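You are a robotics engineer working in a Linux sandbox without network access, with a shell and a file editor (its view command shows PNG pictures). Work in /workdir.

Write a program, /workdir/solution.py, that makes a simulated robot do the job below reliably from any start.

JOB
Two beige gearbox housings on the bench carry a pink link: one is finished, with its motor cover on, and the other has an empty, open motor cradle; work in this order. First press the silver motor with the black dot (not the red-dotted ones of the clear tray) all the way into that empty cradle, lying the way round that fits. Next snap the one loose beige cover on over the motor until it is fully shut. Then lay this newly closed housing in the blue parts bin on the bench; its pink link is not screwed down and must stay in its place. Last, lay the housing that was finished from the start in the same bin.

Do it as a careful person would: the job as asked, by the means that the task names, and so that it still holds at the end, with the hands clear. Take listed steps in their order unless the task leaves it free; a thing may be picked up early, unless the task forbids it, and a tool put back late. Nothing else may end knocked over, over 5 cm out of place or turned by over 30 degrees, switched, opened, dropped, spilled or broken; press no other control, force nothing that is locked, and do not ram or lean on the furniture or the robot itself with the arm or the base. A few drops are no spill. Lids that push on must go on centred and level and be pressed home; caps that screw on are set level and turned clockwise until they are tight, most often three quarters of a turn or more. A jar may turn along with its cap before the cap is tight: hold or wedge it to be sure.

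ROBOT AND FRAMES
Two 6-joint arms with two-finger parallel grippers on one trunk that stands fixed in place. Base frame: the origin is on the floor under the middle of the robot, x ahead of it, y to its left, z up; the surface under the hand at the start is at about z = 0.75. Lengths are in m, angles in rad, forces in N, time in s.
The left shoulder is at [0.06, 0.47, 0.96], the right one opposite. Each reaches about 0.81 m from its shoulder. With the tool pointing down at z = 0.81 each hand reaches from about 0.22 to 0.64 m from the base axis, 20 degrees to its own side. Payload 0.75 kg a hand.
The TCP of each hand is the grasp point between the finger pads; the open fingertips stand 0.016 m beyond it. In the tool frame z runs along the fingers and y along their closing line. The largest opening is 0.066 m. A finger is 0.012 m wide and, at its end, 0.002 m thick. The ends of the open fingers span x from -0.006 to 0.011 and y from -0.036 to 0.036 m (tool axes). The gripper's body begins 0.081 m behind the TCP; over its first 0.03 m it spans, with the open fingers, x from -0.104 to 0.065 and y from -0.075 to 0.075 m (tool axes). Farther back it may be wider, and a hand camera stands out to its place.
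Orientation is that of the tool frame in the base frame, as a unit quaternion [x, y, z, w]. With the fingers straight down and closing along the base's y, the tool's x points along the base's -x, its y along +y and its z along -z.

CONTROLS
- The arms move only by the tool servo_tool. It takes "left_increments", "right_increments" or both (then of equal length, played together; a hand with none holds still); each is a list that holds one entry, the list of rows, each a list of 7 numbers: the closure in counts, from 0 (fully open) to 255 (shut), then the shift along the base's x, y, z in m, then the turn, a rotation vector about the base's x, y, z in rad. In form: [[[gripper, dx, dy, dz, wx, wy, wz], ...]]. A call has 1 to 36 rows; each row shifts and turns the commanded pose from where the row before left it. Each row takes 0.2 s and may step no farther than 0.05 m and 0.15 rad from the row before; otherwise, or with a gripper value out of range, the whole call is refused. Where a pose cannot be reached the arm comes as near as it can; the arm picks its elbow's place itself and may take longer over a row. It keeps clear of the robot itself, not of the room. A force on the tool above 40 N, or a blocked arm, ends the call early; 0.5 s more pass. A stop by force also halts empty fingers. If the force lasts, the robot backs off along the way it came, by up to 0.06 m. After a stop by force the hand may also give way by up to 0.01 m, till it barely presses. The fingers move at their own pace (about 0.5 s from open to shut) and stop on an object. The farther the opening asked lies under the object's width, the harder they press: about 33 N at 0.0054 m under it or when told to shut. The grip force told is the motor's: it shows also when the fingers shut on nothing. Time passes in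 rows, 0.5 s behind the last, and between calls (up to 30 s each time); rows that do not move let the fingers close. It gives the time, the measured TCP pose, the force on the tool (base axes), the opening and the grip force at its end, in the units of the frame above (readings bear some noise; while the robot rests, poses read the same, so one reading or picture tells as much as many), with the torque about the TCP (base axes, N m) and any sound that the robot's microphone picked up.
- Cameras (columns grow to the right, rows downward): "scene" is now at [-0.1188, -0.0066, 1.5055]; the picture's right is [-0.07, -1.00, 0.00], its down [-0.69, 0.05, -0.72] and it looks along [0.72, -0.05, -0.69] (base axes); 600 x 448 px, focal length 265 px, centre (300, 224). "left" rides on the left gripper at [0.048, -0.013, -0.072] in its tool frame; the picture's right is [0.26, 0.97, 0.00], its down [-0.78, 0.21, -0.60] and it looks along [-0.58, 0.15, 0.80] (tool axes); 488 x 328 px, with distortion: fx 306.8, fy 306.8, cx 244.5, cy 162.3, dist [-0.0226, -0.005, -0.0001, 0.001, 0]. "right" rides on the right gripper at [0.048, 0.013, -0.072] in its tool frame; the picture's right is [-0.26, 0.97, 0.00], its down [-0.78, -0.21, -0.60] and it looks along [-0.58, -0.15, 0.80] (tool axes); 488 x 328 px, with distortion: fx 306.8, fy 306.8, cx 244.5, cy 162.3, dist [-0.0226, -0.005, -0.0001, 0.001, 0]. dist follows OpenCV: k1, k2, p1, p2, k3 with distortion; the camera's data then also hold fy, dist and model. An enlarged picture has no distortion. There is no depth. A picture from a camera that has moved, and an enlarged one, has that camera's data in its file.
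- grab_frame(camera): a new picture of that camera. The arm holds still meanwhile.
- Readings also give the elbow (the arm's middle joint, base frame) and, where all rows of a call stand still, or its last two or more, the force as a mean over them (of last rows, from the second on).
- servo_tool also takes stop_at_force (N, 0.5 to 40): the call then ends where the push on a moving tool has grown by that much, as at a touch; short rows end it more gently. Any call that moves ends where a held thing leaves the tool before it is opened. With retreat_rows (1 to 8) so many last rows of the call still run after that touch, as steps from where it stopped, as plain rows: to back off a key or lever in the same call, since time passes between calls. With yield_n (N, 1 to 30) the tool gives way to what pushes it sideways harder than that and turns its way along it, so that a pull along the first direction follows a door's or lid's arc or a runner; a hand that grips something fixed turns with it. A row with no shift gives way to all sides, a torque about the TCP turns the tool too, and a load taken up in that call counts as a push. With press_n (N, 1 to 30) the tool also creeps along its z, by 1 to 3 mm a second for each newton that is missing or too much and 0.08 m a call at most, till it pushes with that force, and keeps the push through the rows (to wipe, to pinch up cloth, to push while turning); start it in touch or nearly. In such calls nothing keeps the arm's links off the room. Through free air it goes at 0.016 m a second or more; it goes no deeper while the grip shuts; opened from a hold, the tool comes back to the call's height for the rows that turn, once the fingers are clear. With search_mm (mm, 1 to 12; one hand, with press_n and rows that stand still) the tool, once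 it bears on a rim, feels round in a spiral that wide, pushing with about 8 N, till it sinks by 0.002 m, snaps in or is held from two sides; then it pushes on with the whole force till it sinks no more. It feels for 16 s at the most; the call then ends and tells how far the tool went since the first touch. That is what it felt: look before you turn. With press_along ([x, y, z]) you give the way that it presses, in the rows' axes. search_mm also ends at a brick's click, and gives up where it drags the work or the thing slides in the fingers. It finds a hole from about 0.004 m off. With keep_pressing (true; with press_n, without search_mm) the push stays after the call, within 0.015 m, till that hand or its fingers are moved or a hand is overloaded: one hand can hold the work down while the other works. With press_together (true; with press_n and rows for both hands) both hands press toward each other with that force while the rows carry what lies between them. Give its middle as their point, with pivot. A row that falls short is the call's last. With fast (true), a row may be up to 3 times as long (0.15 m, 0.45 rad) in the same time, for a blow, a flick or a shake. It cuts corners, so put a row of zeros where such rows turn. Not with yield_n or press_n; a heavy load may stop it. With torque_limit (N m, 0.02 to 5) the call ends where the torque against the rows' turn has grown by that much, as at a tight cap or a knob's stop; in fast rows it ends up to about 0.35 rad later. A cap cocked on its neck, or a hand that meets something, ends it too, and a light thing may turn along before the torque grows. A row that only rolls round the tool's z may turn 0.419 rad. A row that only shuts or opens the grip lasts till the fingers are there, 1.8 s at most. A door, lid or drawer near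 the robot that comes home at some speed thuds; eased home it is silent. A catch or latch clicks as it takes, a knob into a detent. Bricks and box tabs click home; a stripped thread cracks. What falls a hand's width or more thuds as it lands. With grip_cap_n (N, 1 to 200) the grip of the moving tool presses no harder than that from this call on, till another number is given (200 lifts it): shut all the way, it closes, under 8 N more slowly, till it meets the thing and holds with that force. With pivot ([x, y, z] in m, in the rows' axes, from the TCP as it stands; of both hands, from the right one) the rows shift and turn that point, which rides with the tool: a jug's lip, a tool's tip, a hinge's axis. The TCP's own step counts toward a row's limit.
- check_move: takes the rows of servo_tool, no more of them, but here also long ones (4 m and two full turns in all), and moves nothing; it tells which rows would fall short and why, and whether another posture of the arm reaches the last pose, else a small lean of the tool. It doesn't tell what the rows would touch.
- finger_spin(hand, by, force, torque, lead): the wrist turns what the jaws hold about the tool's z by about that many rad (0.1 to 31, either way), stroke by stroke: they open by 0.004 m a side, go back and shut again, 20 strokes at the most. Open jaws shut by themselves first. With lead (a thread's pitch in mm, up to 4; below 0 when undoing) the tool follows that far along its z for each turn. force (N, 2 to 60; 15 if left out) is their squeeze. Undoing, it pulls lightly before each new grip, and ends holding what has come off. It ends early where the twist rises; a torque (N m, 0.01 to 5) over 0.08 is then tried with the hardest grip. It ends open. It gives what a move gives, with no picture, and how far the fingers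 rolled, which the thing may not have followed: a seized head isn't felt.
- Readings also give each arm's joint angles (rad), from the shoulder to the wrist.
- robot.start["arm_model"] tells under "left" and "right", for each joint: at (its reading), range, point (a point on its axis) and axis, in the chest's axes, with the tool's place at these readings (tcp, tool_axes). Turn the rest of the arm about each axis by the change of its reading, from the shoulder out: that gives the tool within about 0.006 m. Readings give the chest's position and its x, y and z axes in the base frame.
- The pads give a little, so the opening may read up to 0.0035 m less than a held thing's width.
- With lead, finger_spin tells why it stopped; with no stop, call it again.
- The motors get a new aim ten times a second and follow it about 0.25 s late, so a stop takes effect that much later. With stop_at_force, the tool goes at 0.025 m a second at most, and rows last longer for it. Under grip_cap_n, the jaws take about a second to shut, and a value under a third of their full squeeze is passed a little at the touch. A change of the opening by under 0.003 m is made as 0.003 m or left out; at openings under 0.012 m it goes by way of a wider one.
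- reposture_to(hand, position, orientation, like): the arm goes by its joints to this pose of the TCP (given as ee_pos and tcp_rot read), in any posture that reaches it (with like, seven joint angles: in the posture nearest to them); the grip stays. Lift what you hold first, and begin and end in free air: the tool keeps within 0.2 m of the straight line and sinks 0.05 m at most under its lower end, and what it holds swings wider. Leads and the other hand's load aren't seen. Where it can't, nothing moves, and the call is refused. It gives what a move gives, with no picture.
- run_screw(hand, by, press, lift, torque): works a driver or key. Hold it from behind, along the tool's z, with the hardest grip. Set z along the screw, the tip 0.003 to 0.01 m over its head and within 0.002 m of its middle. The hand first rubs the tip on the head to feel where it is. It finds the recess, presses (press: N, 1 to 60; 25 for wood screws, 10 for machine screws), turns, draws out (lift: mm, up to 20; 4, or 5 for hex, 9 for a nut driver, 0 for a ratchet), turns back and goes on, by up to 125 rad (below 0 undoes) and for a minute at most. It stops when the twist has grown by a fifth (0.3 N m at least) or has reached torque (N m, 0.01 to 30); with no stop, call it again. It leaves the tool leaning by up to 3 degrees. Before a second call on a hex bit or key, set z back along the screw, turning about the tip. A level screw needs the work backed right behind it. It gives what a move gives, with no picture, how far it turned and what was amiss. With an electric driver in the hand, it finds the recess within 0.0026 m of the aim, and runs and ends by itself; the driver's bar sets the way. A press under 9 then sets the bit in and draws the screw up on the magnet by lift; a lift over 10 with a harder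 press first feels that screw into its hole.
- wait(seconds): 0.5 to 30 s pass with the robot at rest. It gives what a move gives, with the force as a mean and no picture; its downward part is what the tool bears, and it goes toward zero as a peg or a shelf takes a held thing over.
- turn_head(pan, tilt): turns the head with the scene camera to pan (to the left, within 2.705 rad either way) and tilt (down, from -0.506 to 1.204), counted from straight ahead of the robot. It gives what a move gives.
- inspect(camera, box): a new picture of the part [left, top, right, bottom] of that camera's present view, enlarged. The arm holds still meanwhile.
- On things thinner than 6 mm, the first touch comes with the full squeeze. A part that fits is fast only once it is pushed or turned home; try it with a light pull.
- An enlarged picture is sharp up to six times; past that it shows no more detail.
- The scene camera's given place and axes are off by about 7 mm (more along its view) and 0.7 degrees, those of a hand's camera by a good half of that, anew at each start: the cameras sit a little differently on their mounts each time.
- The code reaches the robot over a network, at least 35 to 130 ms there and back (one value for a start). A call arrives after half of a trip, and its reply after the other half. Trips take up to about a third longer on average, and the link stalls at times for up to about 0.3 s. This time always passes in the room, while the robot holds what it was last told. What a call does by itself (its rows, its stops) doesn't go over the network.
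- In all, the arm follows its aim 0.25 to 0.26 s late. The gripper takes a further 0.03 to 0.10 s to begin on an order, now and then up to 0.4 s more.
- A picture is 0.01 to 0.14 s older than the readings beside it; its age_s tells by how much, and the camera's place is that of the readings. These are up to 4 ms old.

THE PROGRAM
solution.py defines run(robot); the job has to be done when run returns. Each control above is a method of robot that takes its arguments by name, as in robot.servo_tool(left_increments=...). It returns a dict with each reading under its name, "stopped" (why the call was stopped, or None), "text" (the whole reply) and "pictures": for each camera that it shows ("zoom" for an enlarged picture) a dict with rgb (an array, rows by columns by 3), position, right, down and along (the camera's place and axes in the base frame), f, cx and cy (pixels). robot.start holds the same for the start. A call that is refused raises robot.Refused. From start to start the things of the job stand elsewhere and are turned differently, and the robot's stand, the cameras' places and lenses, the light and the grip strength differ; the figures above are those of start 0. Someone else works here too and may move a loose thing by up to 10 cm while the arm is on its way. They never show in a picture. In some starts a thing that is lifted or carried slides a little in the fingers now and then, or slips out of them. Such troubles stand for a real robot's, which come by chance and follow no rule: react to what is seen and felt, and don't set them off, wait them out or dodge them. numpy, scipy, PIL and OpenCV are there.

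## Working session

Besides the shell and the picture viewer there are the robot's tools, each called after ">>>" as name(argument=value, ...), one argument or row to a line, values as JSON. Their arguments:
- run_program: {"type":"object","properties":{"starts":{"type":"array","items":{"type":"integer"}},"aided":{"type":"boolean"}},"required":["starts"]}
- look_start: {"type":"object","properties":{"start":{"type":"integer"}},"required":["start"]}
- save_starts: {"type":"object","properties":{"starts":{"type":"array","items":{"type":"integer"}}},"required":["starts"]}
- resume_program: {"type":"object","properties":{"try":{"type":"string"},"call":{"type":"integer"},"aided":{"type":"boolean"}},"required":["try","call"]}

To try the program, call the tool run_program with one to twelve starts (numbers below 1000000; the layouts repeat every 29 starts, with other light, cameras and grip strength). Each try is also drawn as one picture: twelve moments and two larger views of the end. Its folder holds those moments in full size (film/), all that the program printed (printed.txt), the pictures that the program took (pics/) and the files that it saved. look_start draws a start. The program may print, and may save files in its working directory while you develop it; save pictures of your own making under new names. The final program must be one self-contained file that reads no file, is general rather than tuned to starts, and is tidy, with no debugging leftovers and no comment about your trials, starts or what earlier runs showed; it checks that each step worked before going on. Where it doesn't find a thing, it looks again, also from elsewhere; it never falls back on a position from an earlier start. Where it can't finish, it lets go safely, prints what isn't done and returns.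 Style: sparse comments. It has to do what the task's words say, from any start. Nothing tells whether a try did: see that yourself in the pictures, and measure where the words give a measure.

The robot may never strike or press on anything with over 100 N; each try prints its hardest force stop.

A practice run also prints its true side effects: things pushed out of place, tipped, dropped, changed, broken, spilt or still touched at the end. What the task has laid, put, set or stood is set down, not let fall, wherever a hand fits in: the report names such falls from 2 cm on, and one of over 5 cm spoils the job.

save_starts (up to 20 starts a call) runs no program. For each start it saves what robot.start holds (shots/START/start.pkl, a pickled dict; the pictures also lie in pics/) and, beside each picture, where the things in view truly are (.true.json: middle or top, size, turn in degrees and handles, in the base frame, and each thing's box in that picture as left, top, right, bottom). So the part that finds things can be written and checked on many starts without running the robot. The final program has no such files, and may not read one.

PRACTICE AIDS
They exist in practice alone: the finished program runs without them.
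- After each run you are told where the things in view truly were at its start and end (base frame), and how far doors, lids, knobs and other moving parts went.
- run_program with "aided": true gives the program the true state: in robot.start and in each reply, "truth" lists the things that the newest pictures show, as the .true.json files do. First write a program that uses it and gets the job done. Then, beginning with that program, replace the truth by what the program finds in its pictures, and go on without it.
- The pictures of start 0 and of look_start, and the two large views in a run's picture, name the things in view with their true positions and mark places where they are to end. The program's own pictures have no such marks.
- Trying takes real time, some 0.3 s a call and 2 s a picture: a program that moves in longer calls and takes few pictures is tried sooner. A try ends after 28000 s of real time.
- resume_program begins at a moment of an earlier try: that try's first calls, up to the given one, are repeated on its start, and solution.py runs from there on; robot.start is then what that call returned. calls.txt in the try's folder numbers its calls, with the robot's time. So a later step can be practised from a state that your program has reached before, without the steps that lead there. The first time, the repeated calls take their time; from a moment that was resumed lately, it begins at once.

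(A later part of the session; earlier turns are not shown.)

```bash
cd /workdir && cat src/d_models.py src/e_arm.py
```

```text
# ---------------------------------------------------------------- the parts, in mm, z = 0 where they stand

MOTOR_SEAT = pose(np.array([-13, 39, 2]) * MM)
COVER_SEAT = pose(np.array([0, 42.3, 9.76]) * MM)
BIN_HALF, BIN_RIM, BIN_WALL, BIN_FLOOR = np.array([75, 100]), 75, 3, 4


def cover_top(m, offset=(0, 0, 0)):
    m.edge(oblong(-25.95, 25.95, -17.6, 17.6, 12.5, 3.44) + offset)
    for x in -19.25 + 3.62 * np.arange(5):
        m.edge(oblong(x - 0.69, x + 0.69, -9.06, 4.52, 12.2, 0.68)[::-1] + offset)


def cover_model():
    m = Model(1.0, box_corners((-26, 26), (-17.6, 17.6), (3, 12.5)))
    cover_top(m)
    for side in ([[25.86, -14, 4.05], [25.86, 0, 4.05]], [[-25.86, 0, 4.05], [-25.86, -14, 4.05]],
                 [[15, 17.67, 4.05], [-15, 17.67, 4.05]]):
        m.edge(side, face=outward)
    return m.done()


def housing_model(cradle=False, cover=False):
    m = Model(1.5, box_corners((-26, 26), (-60, 60), (0, 19)))
    rim, deck, box = 13.39, 9.44, 19.16

    def rear(z, inset=0):
        return np.vstack([arc(15.5, 49.52, z, 10.48 - inset, 0, 90), arc(-15.5, 49.52, z, 10.48 - inset, 90, 180)])

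    def front(z):
        return np.vstack([arc(-22.16, -56.18, z, 3.82, 180, 270), arc(22.16, -56.18, z, 3.82, 270, 360)])

    m.edge(np.vstack([rear(0), front(0), rear(0)[:1]]), face=outward)
    m.edge([[-25.98, 22, rim], [-25.98, -18.4, rim]])
    m.edge([[25.98, -18.4, rim], [25.98, 6, rim]])
    m.edge(np.vstack([[-25.98, -18.4, box], [-25.98, -60, box], front(box)[25:], [25.98, -44, box]]))
    for hole in ((-17.02, 12.99, deck, 1.42), (-23.56, -30.41, box, 0.71), (-21.07, -10.93, 14.51, 0.9)):
        m.edge(arc(*hole)[::-1])
    m.edge([[x, y, 9.56] for x, y in ((-4.78, 8.77), (5.75, 8.77), (5.75, -0.59), (-4.78, -0.59), (-4.78, 1.62),
                                      (4.23, 1.62), (4.23, 6.3), (-4.78, 6.3), (-4.78, 8.77))])
    m.edge(oblong(15.09, 16.88, -39.74, -29.74, box)[::-1])
    m.edge([[-9.49, 23.2, deck], [-9.49, 16.65, deck], [-16.51, 16.65, deck], [-16.51, 23.2, deck]])
    if cradle:
        m.edge(np.vstack([[25.98, 26, rim], rear(rim), [-25.98, 22, rim]]))
        m.edge(np.vstack([[24.36, 27, rim], rear(rim, 1.62), [-24.36, 26, rim]])[::-1])
        for x, y, z, outer, inner in ((7, 39, 19.45, 3.68, 1.91), (19.04, 51.97, 14.42, 2.48, 0.9)):
            m.edge(arc(x, y, z, outer))
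            m.edge(arc(x, y, z, inner)[::-1])
        m.edge([[-0.6, 26, 11.51], [-0.6, 54.29, 11.51], [-8, 54.29, 11.51]])
        m.edge([[-2.04, 53, 11.51], [-2.04, 27, 11.51]])
    if cover:
        cover_top(m, COVER_SEAT[:3, 3] / MM)
    return m.done()


def motor_model():
    m = Model(0.7, box_corners((-10, 10), (-11.9, 11.9), (0, 15)))
    flat = np.arcsin(0.75)

    def section(y, radius=10, start=-1):
        t = np.linspace(start * flat, flat, 12)
        half = np.column_stack([radius * np.cos(t), np.full(12, y), 7.5 + radius * np.sin(t)])
        return np.vstack([half, half[::-1] * [-1, 1, 1]])

    def radial(X, along):
        n = np.cross([0, -1, 0], along)
        return n * np.sign((n * (X - [0, 0, 7.5])).sum(1))[:, None]

    m.edge(arc(0, 4.08, 15, 2.89)[::-1], BRIGHT, weight=2)
    m.edge(oblong(-3.93, 3.93, -10.25, -9.25, 15, 0.4)[::-1], BRIGHT)
    m.edge(section(6.81, start=0.4), BRIGHT, radial)
    m.edge(section(-11.87), CONTRAST, radial)
    m.edge(section(11.87, 9.82), CONTRAST, radial)
    for s in (-1, 1):
        m.edge(oblong(4.37 * s - 0.95, 4.37 * s + 0.95, 8.41, 11.87, 15.23), ORANGE, weight=2)
        m.edge([[6.6 * s, -10.9, 15], [6.6 * s, 5.8, 15]], CONTRAST, weight=0.5)
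        for t in np.radians(np.arange(-45, 46, 6)):
            n = np.array([s * np.cos(t), 0, np.sin(t)])
            m.edge([10 * n + [0, -10.9, 7.5], 10 * n + [0, 3.8, 7.5]], CONTRAST, n, True, 0.5)
    return m.done(1.01)


def bin_model():
    x, y = BIN_HALF
    m = Model(2.5, box_corners((-x, x), (-y, y), (0, BIN_RIM)))
    m.edge(oblong(-x, x, -y, y, BIN_RIM, 8), CONTRAST)
    m.edge(oblong(-x, x, -y, y, 0, 8), BLUE, outward)
    return m.done()


def fingertip_model(width):
    m = Model(0.8, box_corners((-5, 5), (-33, 33), (-20, 0)))
    for s in (-1, 1):
        y = s * (width / MM / 2 + 0.06)
        outer = [[10.38, y + 9.34 * s, -22], [4.97, y + 2.28 * s, 0]]
        inner = [[4.97, y, 0], [-4.97, y, 0], [-10.38, y + 1.25 * s, -22]]
        for points in (outer, inner):
            m.edge(points[::-s], BRIGHT, -UP)
    return m.done()


def finger_hulls(width):
    hulls = []
    for s in (-1, 1):
        y = s * width / MM / 2
        hulls += [np.vstack([box_corners((-5, 5), (y, y + 2.3 * s), [0]), box_corners((-21, 21), (y, y + 25 * s), [-60])]),
                  box_corners((-29, 23), (y + 3 * s, y + 27 * s), (-58, -80))]
    return hulls


HOUSING_OPEN, HOUSING_SHUT = housing_model(cradle=True), housing_model(cover=True)
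HOUSING_BASE, COVER, MOTOR, BIN = housing_model(), cover_model(), motor_model(), bin_model()




# ---------------------------------------------------------------- arms

OPEN = 66 * MM
TRAVEL = BENCH + 0.11
JOINT_FRICTION = np.array([0.0028, 0.022, 0.009, 0.0015, 0.003, 0.005])
STIFFNESS = np.array([200, 200, 220, 50, 50, 50])
PRELOAD = np.array([0.001, 0.013, 0.003, 0, 0, 0])
SHOULDER, WRIST_JOINTS = np.eye(6)[1], np.arange(6) > 2
WRIST_SLACK = np.array([0, 0, 0, 0.003, 0.007, 0])
CREEP = np.array([0.001, 0.0025, 0.0015, 0.004, 0.004, 0.005])
ERROR_SPREAD = np.array([0.02, 0.012, 0.015, 0.05, 0.05, 0.05, 0.015, 0.015, 0.002])


def fewest_joints(A, wanted):
    """Solves A x = wanted nearly enough, with as few of the three unknowns as will do."""
    for count in range(4):
        options = [np.linalg.lstsq(A * np.isin(range(3), used), wanted, rcond=1e-3)[0].round(6)
                   for used in itertools.combinations(range(3), count)]
        x = min(options, key=lambda x: norm(A @ x - wanted))
        if np.abs(A @ x - wanted).max() < 0.7:
            break
    return x


class Arm:
    """Poses are those of the point between the fingertips, corrected for the joints' offsets as far as learnt."""

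    def __init__(self, rig, name):
        self.rig, self.name, self.side = rig, name, SIDE[name]
        self.error, self.sightings = np.zeros(9), []
        self.closure, self.load, self.hold, self.grip = 0, None, None, None
        self.aim = pose(self.now()[:3, 3], DOWN)
        self.lead = np.column_stack([np.zeros(6), JOINT_FRICTION])
        self.doubt = np.array([np.diag([0.01, 0.15 * b]) ** 2 for b in JOINT_FRICTION])
        self.lens = self.mount = self.white = None

    def sense(self, what):
        return self.rig.reading[f"{self.name}_{what}"]

    def reported(self):
        return pose(self.sense("ee_pos"), Rotation.from_quat(self.sense("tcp_rot")).as_matrix()) @ TIP

    def joints(self):
        q = np.delete(self.sense("joint angles"), 2)
        J = jacobian(q, self.side)
        return q + J.T @ np.linalg.solve(J @ J.T + 0.3 * np.eye(3), (self.reported() - forward(q, self.side))[:3, 3])

    def at(self, q, error):
        return shifted(forward(q + error[:6], self.side), error[6:])

    def now(self):
        return self.at(self.joints(), self.error)

    def solve(self, T):
        return inverse(shifted(T, -self.error[6:]), self.side) - self.error[:6]

    def play(self, aims, **options):
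        rows = []
        for T in aims:
            A, B = self.aim @ inv(TIP), T @ inv(TIP)
            step = np.r_[(B - A)[:3, 3], rotvec(B[:3, :3] @ A[:3, :3].T)]
            n = int(max(norm(step[:3]) / 0.049, norm(step[3:]) / 0.148)) + 1
            rows += [[self.closure, *map(float, step / n)]] * n
            self.aim = T
        for i in range(0, len(rows), 36):
            reply = self.rig.call("servo_tool", **{self.name + "_increments": [rows[i:i + 36]]}, **options)
            if reply["stopped"]:
                self.aim = self.reported()
                raise (Overload if "force" in reply["stopped"] else Trouble)(f"the {self.name} arm stopped: {reply['stopped']}")

    def follow(self, poses, free=True):
        """Each joint's command leads it by its sag and friction, both learnt from the moves through free air."""
        start = q = self.joints()
        way, aims = np.zeros(6), []
        for T in poses:
            goal = np.clip(self.solve(T), LOWEST + [0, 0, ELBOW_BEND + 0.12, 0, 0, 0], HIGHEST)
            way = np.where(np.abs(goal - q) > 4e-4, np.sign(goal - q), way)
            q = goal
            aims.append(q + self.lead[:, 0] + way * self.lead[:, 1])
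        self.play([forward(a, self.side) for a in aims + aims[-1:] + [q + self.lead[:, 0]]])
        reached = self.joints()
        self.doubt[:, 0, 0] += (0.015 * norm((reached - start)[1:])) ** 2 + 0.0003 ** 2
        for j in np.flatnonzero(WRIST_JOINTS | (way != 0) & (np.abs(reached - start) > 0.01)) if free else ():
            h = np.array([1, way[j]])
            gain = self.doubt[j] @ h / (h @ self.doubt[j] @ h + 0.0018 ** 2)
            self.lead[j] += gain * np.clip(aims[-1][j] - reached[j] - h @ self.lead[j], -0.02, 0.02)
            self.doubt[j] -= np.outer(gain, h @ self.doubt[j])

    def line(self, A, B, pace):
        """Poses from A to B: the tip goes straight, the hand turns as its joints do, eased in and out."""
        qa, qb = self.solve(A), self.solve(B)
        swing = np.abs(qb - qa).max()
        n = max(1, int(np.ceil(1.3 * max(apart(A, B)[0] / pace, swing / (4 * pace)) - 0.2)))
        t = np.arange(1, n) / n
        return [pose(A[:3, 3] + s * (B - A)[:3, 3],
                     (blend(A, B, s) if swing < 0.6 else self.at(qa + s * (qb - qa), self.error))[:3, :3])
                for s in t - 0.3 * np.sin(2 * np.pi * t) / (2 * np.pi)] + [B]

    def move(self, *goals, pace=0.03, within=None, free=True):
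        stops = [self.now(), *goals]
        self.follow([T for A, B in zip(stops, stops[1:]) for T in self.line(A, B, pace)], free)
        if within is not None:
            self.settle(goals[-1], within)

    def urge(self, change, rows=1):
        command = inverse(self.aim, self.side)
        self.play([forward(command + change * min(k / rows, 1), self.side) for k in range(1, rows + 2)])

    def sinking(self):
        """The tip's way for each unit of depth when the shoulder alone lowers it."""
        way = jacobian(self.joints(), self.side)[:, 1]
        return way / -way[2]

    def sink(self, depth):
        """Lowers the tip by the shoulder alone, which keeps its way straight; gives up at a light push."""
        level, lever = self.now()[2, 3] - depth, -jacobian(self.joints(), self.side)[2, 1]
        self.urge(SHOULDER * (PRELOAD + max(0, depth - 2 * MM) / lever), 3)
        for _ in range(14):
            if self.now()[2, 3] < level + 0.5 * MM:
                break
            self.urge(SHOULDER * 0.8 * MM / lever)
        self.urge(-SHOULDER * PRELOAD)

    def swung(self, T, shift):
        """The pose that the wrist alone makes of T to shift the tip sideways."""
        lever = T[:3, :3] @ (TIP[:3, 3] + UP * WRIST)
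        axis = np.cross(UP, shift) / lever[2]
        return pose(T[:3, 3] + (rot(axis) - np.eye(3)) @ lever, rot(axis) @ T[:3, :3])

    def sweep(self, shifts):
        """One unbroken move through the given shifts of the tip: sideways by the wrist, downward by the shoulder."""
        here, sinking, lever = self.now(), self.sinking(), -jacobian(self.joints(), self.side)[2, 1]
        start, aims, depth = inverse(self.aim, self.side), [], 0
        for shift in shifts:
            depth = max(depth, (self.swung(here, shift) - here)[2, 3] - shift[2])
            command = inverse(self.swung(self.aim, shift - depth * sinking), self.side)
            command += np.clip(command - start, -WRIST_SLACK, WRIST_SLACK)
            command[1] += depth / lever + PRELOAD[1] * min(1, 0.7 + depth / MM)
            aims.append(forward(command, self.side))
        self.play(aims + aims[-1:])
        self.urge(-PRELOAD * SHOULDER)

    def settle(self, goal, within):
        """Creeps to within the given distances along the goal's axes: a joint that is off is urged till it gives."""
        within = np.broadcast_to(within, 3)
        way, slack = np.zeros(6), 1
        for _ in range(28):
            q, miss = self.joints(), (goal - self.now())[:3, 3]
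            step = self.solve(goal) - q
            lag = inverse(self.aim, self.side) - q - self.lead[:, 0]
            if norm(miss) > 0.025 or np.abs(step).max() > 0.25 or np.abs(lag).max() > 0.06:
                break
            step[3:] *= np.abs(step[3:]) > slack * (0.01 + 6 * within.min())
            if np.all(np.abs(miss @ goal[:3, :3]) < slack * within) and not step[3:].any():
                if not way.any():
                    break
                self.urge(-way * PRELOAD)
                way, slack = np.zeros(6), 1.6
                continue
            J = goal[:3, :3].T @ jacobian(q, self.side) / within[:, None]
            step[:3] = fewest_joints(J[:, :3], miss @ goal[:3, :3] / within - J[:, 3:] @ step[3:])
            change, way, slack = np.sign(step) - way, np.sign(step), 1
            try:
                self.urge(np.where(change, change * PRELOAD + 0.8 * step, way * CREEP))
            except Overload:
                if q[2] > ELBOW_BEND + 0.7:  # only with the elbow nearly stretched does friction read as an overload
                    raise
                way = np.zeros(6)
        if way.any():
            self.urge(-way * PRELOAD)
        if apart(self.now(), goal)[0] > within.max() + 3 * MM:
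            raise Trouble(f"the {self.name} hand does not get to its place")

    def bear_on(self, goal, force):
        """Aims at goal, and beyond it by as much as the joints give under a downward force."""
        q = self.solve(goal)
        way = np.sign(q - self.solve(raised(goal, 0.01))) * [0, 1, 0.5, 0, 0, 0]
        give = -force * jacobian(q, self.side)[2] / STIFFNESS
        self.play([blend(self.aim, forward(q + self.lead[:, 0] + way * self.lead[:, 1] + give, self.side), t) for t in (0.5, 1, 1, 1)])

    def travel(self, goal, within=None):
        here = self.now()
        shift, turn = apart(here, goal)
        near = shift < 0.05 and turn < 0.3 and min(here[2, 3], goal[2, 3]) > BENCH + 0.028
        via = [raised(T, TRAVEL - T[2, 3]) for T in (here, goal) if T[2, 3] < TRAVEL - 0.01 and not near]
        self.move(*via, goal, pace=0.036, within=within)

    def park(self):
        home = pose((0.3, -0.47 * self.side, BENCH + 0.16), rz(0.8 * self.side) @ DOWN)
        if apart(self.now(), home)[0] > 0.05:
            self.travel(home)

    def spread(self, width):
        self.closure = int(np.clip(round(255 * (1 - width / OPEN)), 0, 255))

    def grasp(self, thing, grip):
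        closure, self.closure, self.grip = self.closure, 255, grip
        self.play([self.aim] * 4, grip_cap_n=thing.force)
        if not self.filled():
            self.let_go(OPEN * (1 - closure / 255))
            raise Trouble(f"the fingers missed the {thing.name}")
        self.load, self.hold = thing, inv(thing.T) @ self.now()

    def filled(self):
        return max(self.grip.width - 4.5 * MM, 1 * MM) < self.sense("width") < self.grip.width + 2 * MM

    def let_go(self, width):
        self.spread(width)
        self.load = self.hold = None
        self.play([self.aim] * 2)

    def lower_and_open(self):
        """Goes straight down until the load rests on something, and lets go."""
        if self.load:
            drop = (self.now() @ inv(self.hold))[2, 3] - BENCH
            with contextlib.suppress(Trouble):
                self.play([raised(self.aim, -drop - 4 * MM)], stop_at_force=15)
            self.let_go(self.grip.release)

    def eye(self, T):
        """What the hand's camera would cover with the hand at T."""
        return Camera(T @ self.mount, *self.lens)

    def look(self, points=None, margin=6 * MM):
        """An enlarged picture round the given points, with the fingers masked."""
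        here = self.now()
        picture = self.rig.enlarged(self.name, self.eye(here), points, margin, 3)
        view = View(picture, here @ self.mount, self.white)
        return view.without([apply(here, X) for X in finger_hulls(self.sense("width"))])

    def calibrate(self):
        """Finds the camera's true place from the fingertips in its picture."""
        view = View(self.rig.robot.grab_frame(camera=self.name)["pictures"][self.name])
        self.lens, self.mount, self.white = (view.f, view.c, view.size), inv(self.reported()) @ view.T, view.white
        for turn in (0.7, 0.7, -2.1, 0):
            here, view = self.now(), self.look()
            view.hidden[:] = 0
            model = fingertip_model(self.sense("width"))
            best = max((fit([view], model, here @ pose(np.array(d) * MM), (7, 5, 3, 2, 1, 0.6, 0.5),
                            (10, 10, 10, 0.006, 0.006, 0.006), here)
                        for d in itertools.product((-8, 0, 8), (-5, 5), (-8, 0, 8))), key=lambda f: f.score)
            if best.score > 0.8:
                self.mount = inv(best.T) @ view.T
                return
            self.move(pose(here[:3, 3], rz(-turn * self.side) @ here[:3, :3]))
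        raise Trouble(f"the {self.name} camera does not show the fingertips clearly")

    def learn(self, T, level, before, trust=1.0):
        """Refits the offsets to a thing seen at T that lies flat at a known level, and returns its corrected pose.

        before: the number of an earlier sighting of it in the same place, or its pose in the scene camera."""
        relative = inv(self.now()) @ T
        self.sightings.append((self.joints(), relative, level, before, trust))

        def misfit(error):
            places = [self.at(q, error) @ C for q, C, *_ in self.sightings]
            rows = [error / ERROR_SPREAD]
            for S, (_, _, z, other, weight) in zip(places, self.sightings):
                rows.append(weight * np.r_[(S[2, 3] - z) / MM, S[:2, 2] / 0.008])
                if other is not None:
                    other, spread = (places[other], 1) if isinstance(other, int) else (other, 5)
                    rows.append(weight / spread * np.r_[(S - other)[:2, 3] / MM, wrap(yaw_of(S) - yaw_of(other)) / 0.005])
            return np.concatenate(rows)

        self.error = least_squares(misfit, self.error, x_scale=ERROR_SPREAD, loss="soft_l1", f_scale=1.5, ftol=1e-4).x
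        return self.now() @ relative


class Rig:
    def __init__(self, robot):
        self.robot, self.reading, self.snapped = robot, robot.start, False
        self.arms = [Arm(self, name) for name in SIDE]

    def call(self, control, **arguments):
        try:
            self.reading = getattr(self.robot, control)(**arguments)
        except self.robot.Refused as refusal:
            raise Trouble(f"{control} was refused: {refusal}")
        self.snapped |= "snap" in str(self.reading.get("heard"))
        return self.reading

    def enlarged(self, name, camera, points, margin, most):
        size = camera.size
        box = np.r_[0, 0, size]
        if points is not None:
            uv = np.clip(camera.project(points), 0, size)
            low, high = uv.min(0), uv.max(0)
            part = ((high - low + 2 * margin * camera.scale(points.mean(0))) / size).max()
            half = size * np.clip(part, 1 / most, 1) / 2
            middle = np.clip((low + high) / 2, half, size - half)
            box = np.r_[middle - half, middle + half]
        return self.robot.inspect(camera=name, box=box.round().astype(int).tolist())["pictures"]["zoom"]
```

```bash
cd /workdir && cat src/f_things.py src/g_plan.py src/h_survey.py; cat dbg.py; cat sm.py
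```

```text
# ---------------------------------------------------------------- things, and the ways to hold them

TILTS = np.radians([0, 7, -7, 14, -14, 20, -20, 25, -25])
STEEP = np.radians([32, -32, 40, -40])


class Box:
    def __init__(self, T, bounds):
        corners = box_corners(*bounds)
        self.T, self.corners = T, apply(T, corners)
        self.inward = inv(T @ pose(corners.mean(0)))
        self.half = np.ptp(corners, axis=0) / 2

    def gap(self, points):
        return (np.abs(apply(self.inward, points)) - self.half).max(1).min()


class Grip:
    """The hand's pose in a thing's frame; width, opening and release are the fingers' gaps, in mm."""

    def __init__(self, point, closing, tilt, gaps, cost, lean, makeshift):
        self.G = pose(np.array(point) * MM, rz(closing - np.pi / 2) @ rx(lean) @ ry(tilt) @ DOWN)
        self.width, self.opening, self.release = np.array(gaps) * MM
        self.cost, self.makeshift = cost + (tilt / (0.2 if tilt > 0 else 0.14)) ** 2, makeshift


def grips(point, closing, gaps, cost=0.0, leans=(0.0,), tilts=TILTS, makeshift=False, poor_view=0.0):
    """A makeshift grip only moves the thing to a better place. poor_view: the cost of having the camera on the thing's +y side."""
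    return [Grip(point, closing + flip, tilt, gaps, cost + extra, lean, makeshift)
            for flip, extra in ((0, poor_view), (np.pi, 0)) for tilt in tilts for lean in leans]


class Thing:
    def __init__(self, name, model, bounds, holds, force=25):
        self.name, self.model, self.bounds, self.grips, self.force = name, model, bounds, holds, force
        self.T = self.charted = self.witness = None
        self.seen, self.spurned = {}, []
        self.skin = np.vstack([box_corners(np.linspace(*bounds[0], 6), np.linspace(*bounds[1], 9), bounds[2])])

    def put(self, T, charted=False):
        self.T, self.charted, self.witness, self.seen = T, T if charted else None, None, {}

    def boxes(self, T=None):
        return [Box(self.T if T is None else T, self.bounds)]


class Bin(Thing):
    def __init__(self):
        x, y = BIN_HALF
        walls = [((s * (x - 1.5), 0), 0) for s in (-1, 1)] + [((0, s * (y - 1.5)), np.pi / 2) for s in (-1, 1)]
        super().__init__("blue bin", BIN, ((-x, x), (-y, y), (0, BIN_RIM)),
                         [g for p, closing in walls for g in grips((*p, BIN_RIM - 16), closing, (BIN_WALL, 30, 24))], 8)
        self.contents = {}

    def covers(self, T):
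        return np.all(np.abs((inv(self.T) @ T)[:2, 3]) < BIN_HALF * MM)

    def boxes(self, T=None):
        (x, y), z, T = BIN_HALF, (0, BIN_RIM), self.T if T is None else T
        walls = [Box(T, bounds) for s in (-1, 1) for bounds in
                 (((s * x, s * (x - BIN_WALL)), (-y, y), z), ((-x, x), (s * y, s * (y - BIN_WALL)), z))]
        return walls + [Box(T @ place, thing.bounds) for thing, place in self.contents.items()]


class Part(Thing):
    """A thing that snaps into its seat on the housing when fingertips, span mm apart, push on its top."""

    def __init__(self, name, model, bounds, holds, seat, span):
        super().__init__(name, model, bounds, holds)
        self.seat, self.pushes = seat, grips((0, 0, bounds[2][1]), 0, (span, span, span), poor_view=1.5)


def new_motor():
    return Part("motor", MOTOR, ((-10, 10), (-20, 16), (0, 15)),
                [g for tilt in TILTS for g in grips((0, 0, 6.4 + 3 * abs(tilt)), 0, (20, 32, 23), tilts=[tilt])]
                + grips((0, 0, 6.4), 0, (20, 32, 26), 6, leans=(0.2, -0.2), makeshift=True)
                + grips((0, 0, 5), 0, (20, 32, 26), tilts=STEEP, makeshift=True)
                + grips((0, -2, 4), np.pi / 2, (35, 48, 46), 14, tilts=np.r_[TILTS[3:], STEEP], makeshift=True), MOTOR_SEAT, 6)


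def new_cover():
    return Part("cover", COVER, ((-27.5, 27.5), (-19.5, 17.6), (0, 12.5)),
                grips((0, -7, 6.5), 0, (52, 64, 59), poor_view=3)
                + grips((0, -7, 7), 0, (52, 64, 59), tilts=STEEP, makeshift=True)
                + grips((0, -1, 7), np.pi / 2, (36, 48, 46), 8, tilts=np.r_[TILTS, STEEP], makeshift=True), COVER_SEAT, 26)


def new_housing(name, model):
    return Thing(name, model, ((-26, 31.5), (-60, 60), (0, 22.3)),
                 grips((0, -11, 4.5), 0, (52, 64, 57))
                 + grips((10, -39, 12), np.pi / 2, (42, 50, 48), 6, tilts=TILTS[:5])
                 + grips((10, -39, 13), np.pi / 2, (42, 50, 48), 8, tilts=np.r_[TILTS[5:], STEEP], makeshift=True))


# ---------------------------------------------------------------- choosing arm, grip and way

PLATFORM = Box(np.eye(4), ((-300, 168), (-800, 800), (500, 890)))
LIFTS = (32 * MM, 60 * MM, 95 * MM)


@functools.lru_cache(None)
def hand_points(width):
    half = width / MM / 2
    points = [(e * min(5 + 0.3 * back, 29), s * (half + t * min(2.3 + 0.34 * back, 25.5)), -back)
              for back in range(0, 93, 4) for s in (-1, 1) for e, t in ((-1, 0), (1, 0), (-1, 1), (0, 1), (1, 1))]
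    return np.vstack([np.array(points) * MM,
                      box_corners(np.linspace(-40, 20, 6), np.linspace(-75, 75, 13), [-92]),
                      box_corners((-40, 20), (-75, 0, 75), [-120]),
                      box_corners((37, 48, 62), (-25, -8, 8, 25), (-85, -105)),
                      box_corners(np.linspace(-115, -40, 7), (-30, 0, 30), [-110])])


def room(arm, T, width, boxes, load=None):
    """The arm's leeway at T, and the hand's distance from the given boxes and the robot's body."""
    q = arm.solve(T)
    if leeway(q) < 0:
        return -1, 0
    points = hand_points(width)
    gap = PLATFORM.gap(apply(forward(q, arm.side), points)) + 2 * MM
    points = apply(T, points if load is None else np.vstack([points, load]))
    return leeway(q), min([gap] + [box.gap(points) for box in boxes])


def effort(arm, T, width, boxes, above=0.04):
    play, gap = room(arm, T, width, boxes)
    play = min(play, leeway(arm.solve(raised(T, above))) + 0.07)
    if play < 0.1 or gap < 3 * MM:
        return np.inf
    return (max(0, 0.45 - play) / 0.14) ** 2 + (max(0, 12 * MM - gap) / (4 * MM)) ** 2


def ways(A, B):
    """Level ways from one hand pose to another, turning either way round: on the go, first or last."""
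    turn = yaw_of(B[:3, :3] @ A[:3, :3].T)
    far = norm((B - A)[:3, 3])
    for turn in (turn, turn - np.copysign(2 * np.pi, turn)):
        unturned = pose(B[:3, 3], rz(-turn) @ B[:3, :3])
        go, spin = far / 0.025, abs(turn) / 0.12
        for legs in ([(1, 1, max(go, spin))], [(0, 1, spin), (1, 1, go)], [(1, 0, go), (1, 1, spin)]):
            marks = [np.zeros(2)]
            for *end, rows in legs:
                marks += list(np.linspace(marks[-1], end, int(rows) + 2)[1:])
            yield [pose(blend(A, B, s)[:3, 3], rz(turn * r) @ blend(A, unturned, r)[:3, :3]) for s, r in marks]


def carry_path(arm, thing, hold, width, A, B, boxes):
    """Poses that take a held thing from A to above B, as low as what lies on the way allows."""
    load = apply(inv(hold), thing.skin)
    bare = inv(hold)
    for way in ways(A, B):
        joints = np.array([arm.solve(T) for T in way])
        if np.abs(np.diff(joints, axis=0)).max() > 1:
            continue
        lifts, path = [h for h in LIFTS if BENCH + h > (A @ bare)[2, 3] - 0.02 or h == LIFTS[-1]], []
        for T in way:
            while lifts:
                S = raised(T, BENCH + lifts[0] - (T @ bare)[2, 3])
                play, gap = room(arm, S, width, boxes, load)
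                if play > 0.02 and gap > (3 if T is way[0] or not lifts[1:] else 8) * MM:
                    break
                lifts.pop(0)
            if not lifts:
                break
            last = path[-1] if path else A
            rise = S[2, 3] - last[2, 3]
            if rise > 0.01:
                path += [raised(last, h) for h in np.linspace(0, rise, int(rise / 0.02) + 2)[1:]]
            path.append(S)
        else:
            return path
    return None


class Plan:
    def __init__(self, cost, arm, grip, goal):
        self.cost, self.arm, self.grip, self.goal = cost, arm, grip, goal


def holds(arms, thing, T, boxes):
    """The cost of each arm and grip that can take the thing from T."""
    costs = {(arm, grip): grip.cost + 5 * thing.spurned.count((arm, grip)) + effort(arm, T @ grip.G, grip.opening, boxes)
             for arm in arms for grip in thing.grips}
    return {key: cost for key, cost in costs.items() if cost < np.inf}


def direct(thing, T, takes, goals, boxes, on_the_way, above=0.04):
    """The cheapest plan that brings the thing from T to one of an arm's goals in one grip.

    A thing that is to end aslant is best held so that the hand then stands upright."""
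    plans = [Plan(cost + effort(arm, goal @ grip.G, grip.release, boxes, above)
                  + 0.3 * norm(arm.solve(goal @ grip.G) - arm.solve(T @ grip.G))
                  + 12 * (tilt_of(goal) > 0.05) * (np.pi - tilt_of(goal @ grip.G)), arm, grip, goal)
             for (arm, grip), cost in takes.items() for goal in goals(arm)]
    for plan in sorted((p for p in plans if p.cost < np.inf), key=lambda p: p.cost)[:6]:
        G = plan.grip.G
        if carry_path(plan.arm, thing, G, plan.grip.width, T @ G, plan.goal @ G, on_the_way):
            return plan
    return None


# ---------------------------------------------------------------- finding things on the bench

CELL = 2 * MM
CELLS = np.dstack(np.meshgrid(np.arange(0.14, 0.8, CELL), np.arange(-0.5, 0.56, CELL), [BENCH + 0.008], indexing="ij"))
ALL_ROUND = np.radians(np.arange(0, 360, 8))
SLAB = box_corners((50, 153), (-700, 700), (870, 880))
LINK = np.array([(x, y, 17.5) for x, y in ((10.8, 15.5), (12.5, 14.5), (12.5, 16.5), (14.5, 15.5), (17, 10.3), (20.5, 8.7),
                                           (24.5, 9.7), (27.5, 13), (28.3, 17), (22, 22.3), (18, 20.5), (29.2, 23))]) * MM


def disc(radius):
    return cv2.getStructuringElement(cv2.MORPH_ELLIPSE, (2 * radius + 1,) * 2)


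def tints(rgb):
    """Masks of the beige, pink and blue pixels."""
    hue, strength, value = cv2.split(cv2.cvtColor(np.ascontiguousarray(rgb, np.float32), cv2.COLOR_RGB2HSV))
    lit = value > 0.12
    return (lit & (hue > 22) & (hue < 48) & (strength > 0.24), lit & ((hue > 330) | (hue < 10)) & (strength > 0.3),
            lit & (hue > 205) & (hue < 245) & (strength > 0.42))


def search(view, model, T, span, turns, firm, keep=3):
    coarse = model is BIN
    reaches = (8, 5, 3, 2, 1.5) if coarse else (4, 2.5, 1.5, 0.9, 0.6, 0.5)
    starts = [T] + seek(view, model, T, span, turns, keep, 3 if coarse else 1)
    return max((fit([view], model, S, reaches, firm) for S in starts), key=lambda f: f.score)


def hunt(view, model, T, span, turns, firm):
    """Searches again round the best fit for as long as that is poor and gets better."""
    found = search(view, model, T, span, turns, firm)
    for _ in range(3):
        again = found if found.score > 0.7 else search(view, model, found.T, min(span, 0.02), (-0.07, 0, 0.07), firm)
        if again.score <= found.score:
            break
        found = again
    return found


class Chart:
    """The bench from above, as one view shows it."""

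    def __init__(self, view):
        uv = view.project(CELLS)
        rgb = sample(view.rgb, uv)
        self.seen = view.shows(uv)
        self.beige, self.pink, self.blue = (m & self.seen for m in tints(rgb))
        self.grey = np.clip(100 * rgb.mean(2), 0, 255).astype(np.uint8)
        ground = np.maximum(cv2.medianBlur(self.grey, 31), 55).astype(np.float32)
        odd = (np.abs(self.grey / ground - 1) > 0.25) | (np.ptp(rgb, axis=2) > 0.2 * rgb.max(2))
        odd = cv2.morphologyEx((odd & self.seen).astype(np.uint8), cv2.MORPH_CLOSE, disc(2))
        self.odd = cv2.morphologyEx(odd, cv2.MORPH_OPEN, disc(2)) > 0

    def blobs(self, mask, least, most):
        """Middles and cells of the patches with an area between least and most, in square mm."""
        n, labels, stats, _ = cv2.connectedComponentsWithStats(mask.astype(np.uint8))
        return [(CELLS[labels == k].mean(0), labels == k) for k in range(1, n) if least < 4 * stats[k, 4] < most]

    def places(self, model):
        """Where a thing of this kind may lie, likeliest first."""
        beige = cv2.morphologyEx((self.beige | self.pink).astype(np.uint8), cv2.MORPH_CLOSE, disc(1)) > 0
        if model is MOTOR:
            taken = cv2.dilate((beige | self.blue | ~self.seen).astype(np.uint8), disc(2)) > 0
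            grey = cv2.medianBlur(np.where(taken, 0, self.grey), 3)
            spots = np.min([cv2.morphologyEx(grey, cv2.MORPH_BLACKHAT, shape)
                            for shape in (disc(11), np.ones((1, 27)), np.ones((27, 1)))], axis=0) * ~taken
            spots = cv2.GaussianBlur(np.maximum(spots.astype(np.float32) - 12, 0), (0, 0), 3.5)
            peaks = (spots == cv2.dilate(spots, disc(9))) & (spots > 2) & (CELLS[..., 0] < 0.62)
            return list(CELLS[peaks][np.argsort(-(spots * (0.7 - CELLS[..., 0]))[peaks])])
        if model is BIN:
            places = [p - (0.03, 0, 0) for p, _ in self.blobs(self.blue, 12000, 90000)]
        elif model is COVER:
            places = [p for p, cells in self.blobs(beige, 600, 4200) if self.beige[cells].mean() > 0.6]
        else:
            around = cv2.blur(self.beige.astype(np.float32), (25, 25))
            edge = cv2.dilate((~self.seen).astype(np.uint8), disc(3)) > 0
            places = [p for p, cells in self.blobs(cv2.dilate(self.pink.astype(np.uint8), disc(2)), 150, 1200)
                      if around[cells].mean() > 0.2]
            places += [p for p, cells in self.blobs(beige, 1500, 12000)
                       if edge[cells].any() and p[0] < 0.3 and self.pink[cells].sum() < 10]
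        return sorted(places, key=lambda p: norm(p - (0.3, 0, BENCH)))

    def patch(self, corners, margin):
        mask = np.zeros(self.odd.shape, np.uint8)
        outline = cv2.convexHull(((corners[:, :2] - CELLS[0, 0, :2]) / CELL)[:, ::-1].round().astype(np.int32))
        cv2.fillConvexPoly(mask, outline, 1)
        cv2.polylines(mask, [outline], True, 1, max(1, int(2 * margin / CELL)))
        return mask > 0

    def bare(self, corners, margin, besides):
        """Whether the bench is seen to be empty there, but for the given boxes."""
        taken = (self.odd | ~self.seen) & self.patch(corners, margin)
        for box in besides if taken.any() else ():
            taken &= ~self.patch(box.corners, 0.02)
        return taken.sum() < 10


def reddish(view, X):
    """The share of the points that look red or pink; None where too few of them are in view."""
    colours = view.colour(X)
    return tints(colours[None])[1].mean() if len(colours) > len(X) / 3 else None


def marked_right(view, thing, T):
    """The motor's dot is not red, and a housing has its pink link."""
    if thing.model is MOTOR:
        return (reddish(view, apply(T, arc(0, 4.08, 15, 1.5) * MM)) or 0) < 0.5
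    share = reddish(view, apply(T, LINK)) if thing.model in (HOUSING_OPEN, HOUSING_SHUT, HOUSING_BASE) else None
    return share is None or share > 0.3


class Scout:
    def __init__(self, rig):
        self.rig = rig
        self.chart = self.camera = self.white = self.pan = None

    def aim(self, pan, tilt):
        self.rig.call("turn_head", pan=pan, tilt=tilt)
        view = View(self.rig.robot.grab_frame(camera="scene")["pictures"]["scene"])
        self.camera, self.pan = Camera(view.T, view.f, view.c, view.size), pan

    def look(self, points, margin):
        view = View(self.rig.enlarged("scene", self.camera, points, margin, 6), white=self.white)
        self.white = view.white
        return view.without([SLAB])

    def overview(self):
        view = self.look(box_corners((190, 740), (-400, 480), [750]), 0)
        self.chart = Chart(view)
        return view

    def glance(self, thing):
        """The pose of a thing near its known place, which an arm may partly hide."""
        found = search(self.look(apply(thing.T, thing.model.hull), 0.04), thing.model, levelled(thing.T), 0.03, [0],
                       (20, 20, 0.3, 0.01, 0.01, 0.1))
        if found.score < 0.25:
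            raise Trouble(f"the {thing.name} is not where it was")
        return found.T

    def identify(self, thing, view, eye, others, radius):
        """Looks closely at the places where the thing may lie, within radius of where it was last known."""
        hulls = [apply(other.T, other.model.hull) for other in others]
        places = Chart(view.without(hulls, 2 * MM)).places(thing.model)[:6]
        if thing.T is not None:
            places = sorted((p for p in places if norm(p - thing.T[:3, 3]) < radius), key=lambda p: norm(p - thing.T[:3, 3]))
        big = thing.model is BIN
        for place in places:
            close = eye.look(place[None], 0.19 if big else 0.08).without(hulls)
            found = search(close, thing.model, lying(*place[:2], 0), 0.05 if big else 0.04, ALL_ROUND[:23 if big else None],
                           (20, 20, 0.3 if eye is self else 3, 0.02, 0.02, 0.5), 4)
            rival = {HOUSING_OPEN: HOUSING_SHUT, HOUSING_SHUT: HOUSING_OPEN}.get(thing.model)
            if rival and fit([close], rival, found.T, (0.9, 0.6), (1, 1, 0.3, 0.01, 0.01, 0.01)).score > found.score:
                continue
            if found.score > (0.45 if big else 0.62) and found.count > 120 and marked_right(close, thing, found.T):
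                flipped = big and thing.T is not None and found.T[:2, 0] @ thing.T[:2, 0] < 0
                thing.put(levelled(found.T @ pose(R=rz(np.pi * flipped))), charted=eye is self)
                return True
        return False

    def outlooks(self):
        """Views of the bench, and who took them: the head as usual, the head turned, then the hands."""
        for arm in self.rig.arms:
            arm.park()
        if self.pan != 0.05:
            self.aim(0.05, 0.7)
        yield self.overview(), self
        for pan in (0.5, -0.4):
            self.aim(pan, 0.62)
            yield self.look(box_corners((190, 800), (-500, 560), [750]), 0), self
        for x, turn in ((0.33, np.pi), (0.28, 0)):
            for arm in self.rig.arms:
                arm.spread(OPEN)
                for y in (0.27, 0.1):
                    arm.travel(pose((x, -y * arm.side, BENCH + 0.14), rz(turn) @ DOWN))
                    yield arm.look().without([SLAB]), arm
                arm.park()

    def survey(self, things):
        """Finds the things, first those that still lie where they were; returns those not found."""
        missing, found = list(things), []
        for view, eye in self.outlooks():
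            for radius, thing in list(itertools.product((0.06, np.inf), missing)):
                if thing in missing and (thing.T is not None or radius > 1) and self.identify(thing, view, eye, found, radius):
                    missing.remove(thing)
                    found.append(thing)
            if not missing:
                break
        return missing


# dev hooks
import pickle as _pk, time as _tm, traceback as _tb
np.set_printoptions(precision=2,suppress=True,linewidth=200)
_LOG={'views':[],'calls':[]}; _t0=_tm.time(); _lines=open('log.txt','w'); _rig=[None]
def say(*a):
    print('%6.1f'%(_rig[0].reading['time'] if _rig[0] else 0),*a,file=_lines,flush=True)
_print=print
def print(*a,**k):
    if k: return _print(*a,**k)
    say(*a)
def _ps(T): return '(%.1f %.1f %.1f | %.1f t%.1f)'%(*(T[:3,3]*1e3),np.degrees(yaw_of(T)),np.degrees(min(tilt_of(T),np.pi-tilt_of(T))))
_MN={id(v):k for k,v in list(globals().items()) if isinstance(v,Model)}
_vi=View.__init__
def _vinit(self,*a,**k):
    _vi(self,*a,**k); self.rec={'rgb':a[0]['rgb'],'f':self.f,'cx':self.c[0]+.5,'cy':self.c[1]+.5,'T':self.T,'white':self.white,'fits':{},'n':len(_LOG['views']),'t':_rig[0].reading['time']}; _LOG['views'].append(self.rec)
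View.__init__=_vinit
_fit=fit
def fit(views,model,T,*a,**k):
    F=_fit(views,model,T,*a,**k); n=_MN.get(id(model),'tips'); r=views[0].rec['fits']
    if n not in r or F.score>r[n][1]: r[n]=(F.T,F.score,F.count,np.packbits(views[0].hidden>0))
    return F
_call=Rig.call
def _c(self,control,**k):
    _rig[0]=self; r=_call(self,control,**k)
    _LOG['calls'].append((control,{a:b for a,b in k.items()},{a:b for a,b in r.items() if a not in('pictures','truth')},[a.aim for a in self.arms]))
    if r.get('stopped') or 'sound' in r.get('text','') or 'heard' in r.get('text',''): say('!!',r.get('stopped'),[l for l in r['text'].split('\n') if 'sound' in l or 'heard' in l])
    return r
Rig.call=_c
_ri=Rig.__init__
def _r(self,robot): self.reading=robot.start; _rig[0]=self; _ri(self,robot)
Rig.__init__=_r
def _wrap(cls,name,show):
    f=getattr(cls,name)
    def g(self,*a,**k):
        t=_tm.process_time()
        try: r=f(self,*a,**k)
        except Trouble as e: say(name,'TROUBLE',e,_last()); raise
        s=show(self,r,*a,**k)
        if s is not None: say(name,s,'cpu %.1f'%(_tm.process_time()-t) if _tm.process_time()-t>2 else '')
        return r
    g.__name__=name; setattr(cls,name,g)
def _last():
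    v=_LOG['views'][-1]; return 'v%d '%v['n']+' '.join('%s %.2f/%d'%(k,x[1],x[2]) for k,x in v['fits'].items())
def _pl(p): return 'none' if p is None else '%s cost %.1f tilt %.0f mk %d w%.0f -> %s'%(p.arm.name,p.cost,np.degrees(np.arcsin(p.grip.G[2,0])),p.grip.makeshift,p.grip.width*1e3,_ps(p.goal))
_wrap(Scout,'identify',lambda s,r,t,*a:f'{t.name} {r} {_ps(t.T) if r else ""} {_last()}')
_wrap(Scout,'glance',lambda s,r,t:f'{_ps(r)} {_last()}')
_wrap(Hands,'sight',lambda s,r,arm,t,*a,**k:f'{arm.name} {t.name[:8]} {_ps(r)} {_last()}')
_wrap(Hands,'true_up',lambda s,r,arm:f'{arm.name} {np.degrees(arm.error[:6])} {arm.error[6:]*1e3}')
_wrap(Hands,'route',lambda s,r,t,*a:f'{t.name[:8]} {_pl(r[0])} last={r[1]}')
_wrap(Hands,'detour',lambda s,r,t,*a:f'{t.name[:8]} {_pl(r)}')
_wrap(Hands,'take',lambda s,r,t,*a:f'{t.name[:8]} width {r[0].arm.sense("width")} hold {_ps(r[0].arm.hold)}')
_wrap(Hands,'feel',lambda s,r,arm,*a:f'{(arm.hold-arm.grip.G)[:3,3]*1e3} {np.degrees(rotvec(arm.hold@inv(arm.grip.G)))} {_last()}')
def _off(o): return '%s %s'%((o[:3,3]/MM).round(1),np.degrees(rotvec(o)).round(1))
_wrap(Job,'gauge',lambda s,r,arm,*a:f'{_off(r)} H{_ps(s.fresh.T)} {_last()}')
_wrap(Job,'leave',lambda s,r,arm:f'{arm.sense("width")}')
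_wrap(Job,'line_up',lambda s,r,arm,w,*a:f'wanted {_off(w)}')
_wrap(Job,'examine',lambda s,r,p:f'{p.name} {r[0].name} {_off(r[2])} snapped={s.rig.snapped} {_last()}')
_wrap(Arm,'bear_on',lambda s,r,H,f:f'{f} {(inv(H)@s.now())[:3,3]*1e3} {s.sense("mean force")}')
_wrap(Hands,'lay',lambda s,r,arm,g,**k:f'{arm.name} {_ps(g)}')
_wrap(Job,'slide_bin',lambda s,r,g:f'{_ps(g)} -> {_ps(s.bin.T)}')
for _n in ('retake','recover','seat_motor','snap_cover','fetch_bin','stow_fresh','stow_finished','return_bin'): _wrap(Job,_n,lambda s,r,*a:'DONE')
_run=run
def run(robot):
    try: _run(robot)
    except Exception: say(_tb.format_exc()); _print('EXC',_tb.format_exc().strip().split('\n')[-1])
    finally: _pk.dump(_LOG,open('log.pkl','wb'))
_wrap(Job,'draw_out',lambda s,r,arm:f'{r} {_last()}')
_lv0=Job.leave
def _leave0(self,arm):
    half=arm.sense("width")/MM/2+2.3
    tips=apply(inv(self.fresh.T)@arm.now(),box_corners((-5,5),(-half,half),[0]))
    if arm.load is self.motor: say('tips %.1f %.1f z %.1f'%(tips[:,2].min()*1e3,np.abs(tips[:,0]).max()*1e3,arm.now()[2,3]*1e3))
    _lv0(self,arm)
Job.leave=_leave0
_wrap(Arm,'let_go',lambda s,r,w:f'{s.sense("width")} z {s.now()[2,3]*1e3:.1f}')
import sys,re,glob,os
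from dev import *
ims=[]
for s in sys.argv[1:]:
    run=sorted(glob.glob('/workdir/runs/*_start'+s))[-1]; out=[]; prev=None; tk=[]
    if not os.path.exists(run+'/log.txt'): print('==',s,open(run+'/printed.txt').read()); continue
    for l in open(run+'/log.txt'):
        l=re.sub(r' +',' ',l.strip()).replace('[ ','[').replace('the housing with the loose link','FRESH'); w=l.split(' ')
        if len(w)<2 or not re.match(r'[\d.]+$',w[0]):
            if re.match(r'\w*(Error|Exception)',l) or 'solution.py' in l: out.append('   '+l[:150])
            continue
        k=w[1]; t=w[0].split('.')[0]
        if 'TROUBLE' in l:
            if prev is None or prev!=w[0]: out.append(f'\n  {t} {l[len(w[0])+1:][:110]}')
            prev=w[0]
        elif k=='take': out.append(f'{t}:T-{w[2][:3]}')
        elif k=='lay': out.append(f'L{w[2][0]}')
        elif k=='gauge' and 'MOTOR' in l:
            m=re.findall(r'-?\d+\.\d*',l[len(w[0]):])
            if float(m[2])<11 and abs(float(m[1]))<1.8: out.append('g(%s %s %s y%s)'%(m[0],m[1],m[2],m[5]))
        elif k=='tips': out.append('tips(%s %s %s)'%(w[2],w[3],w[5]))
        elif k=='let_go' and float(w[2])<0.0235: out.append('rel(%s %s)'%(w[2],w[4]))
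        elif k=='draw_out': out.append('out' if w[2]=='True' else 'STUCK')
        elif k=='examine':
            m=re.findall(r'-?\d+\.\d*',l[len(w[0]):]); c=re.findall(r'HOUSING_\w+ ([\d.]+/\d+)',l)
            out.append('ex-%s(%s %s %s p%s %s)'%(w[2][0],m[0],m[1],m[2],m[3],c[0] if c else ''))
        elif k=='!!' and 'heard' in l: out.append('<'+re.findall(r'heard: ([^\']*)',l)[0]+'>')
        elif k=='slide_bin': out.append('slide')
        elif k=='Not': out.append('\n  '+l[:100])
    print('==',s,t,'s:',' '.join(out))
    L=pickle.load(open(run+'/log.pkl','rb'))
    ns=re.findall(r' lay \w+ \([\d. -]+ 754.0 .*\n.* sight \w+ housing.* v(\d+)',open(run+'/log.txt').read())
    for v in [L['views'][int(n)] for n in ns[:1]+[-1]]:
        im=np.ascontiguousarray(cv2.resize(v['rgb'],(340,228))[:,:,::-1]); cv2.putText(im,'%s v%d'%(s,v['n']),(4,18),0,0.6,(0,255,255),2); ims.append(im)
if ims: mont(ims,'/workdir/v/a.png',4,1)
```

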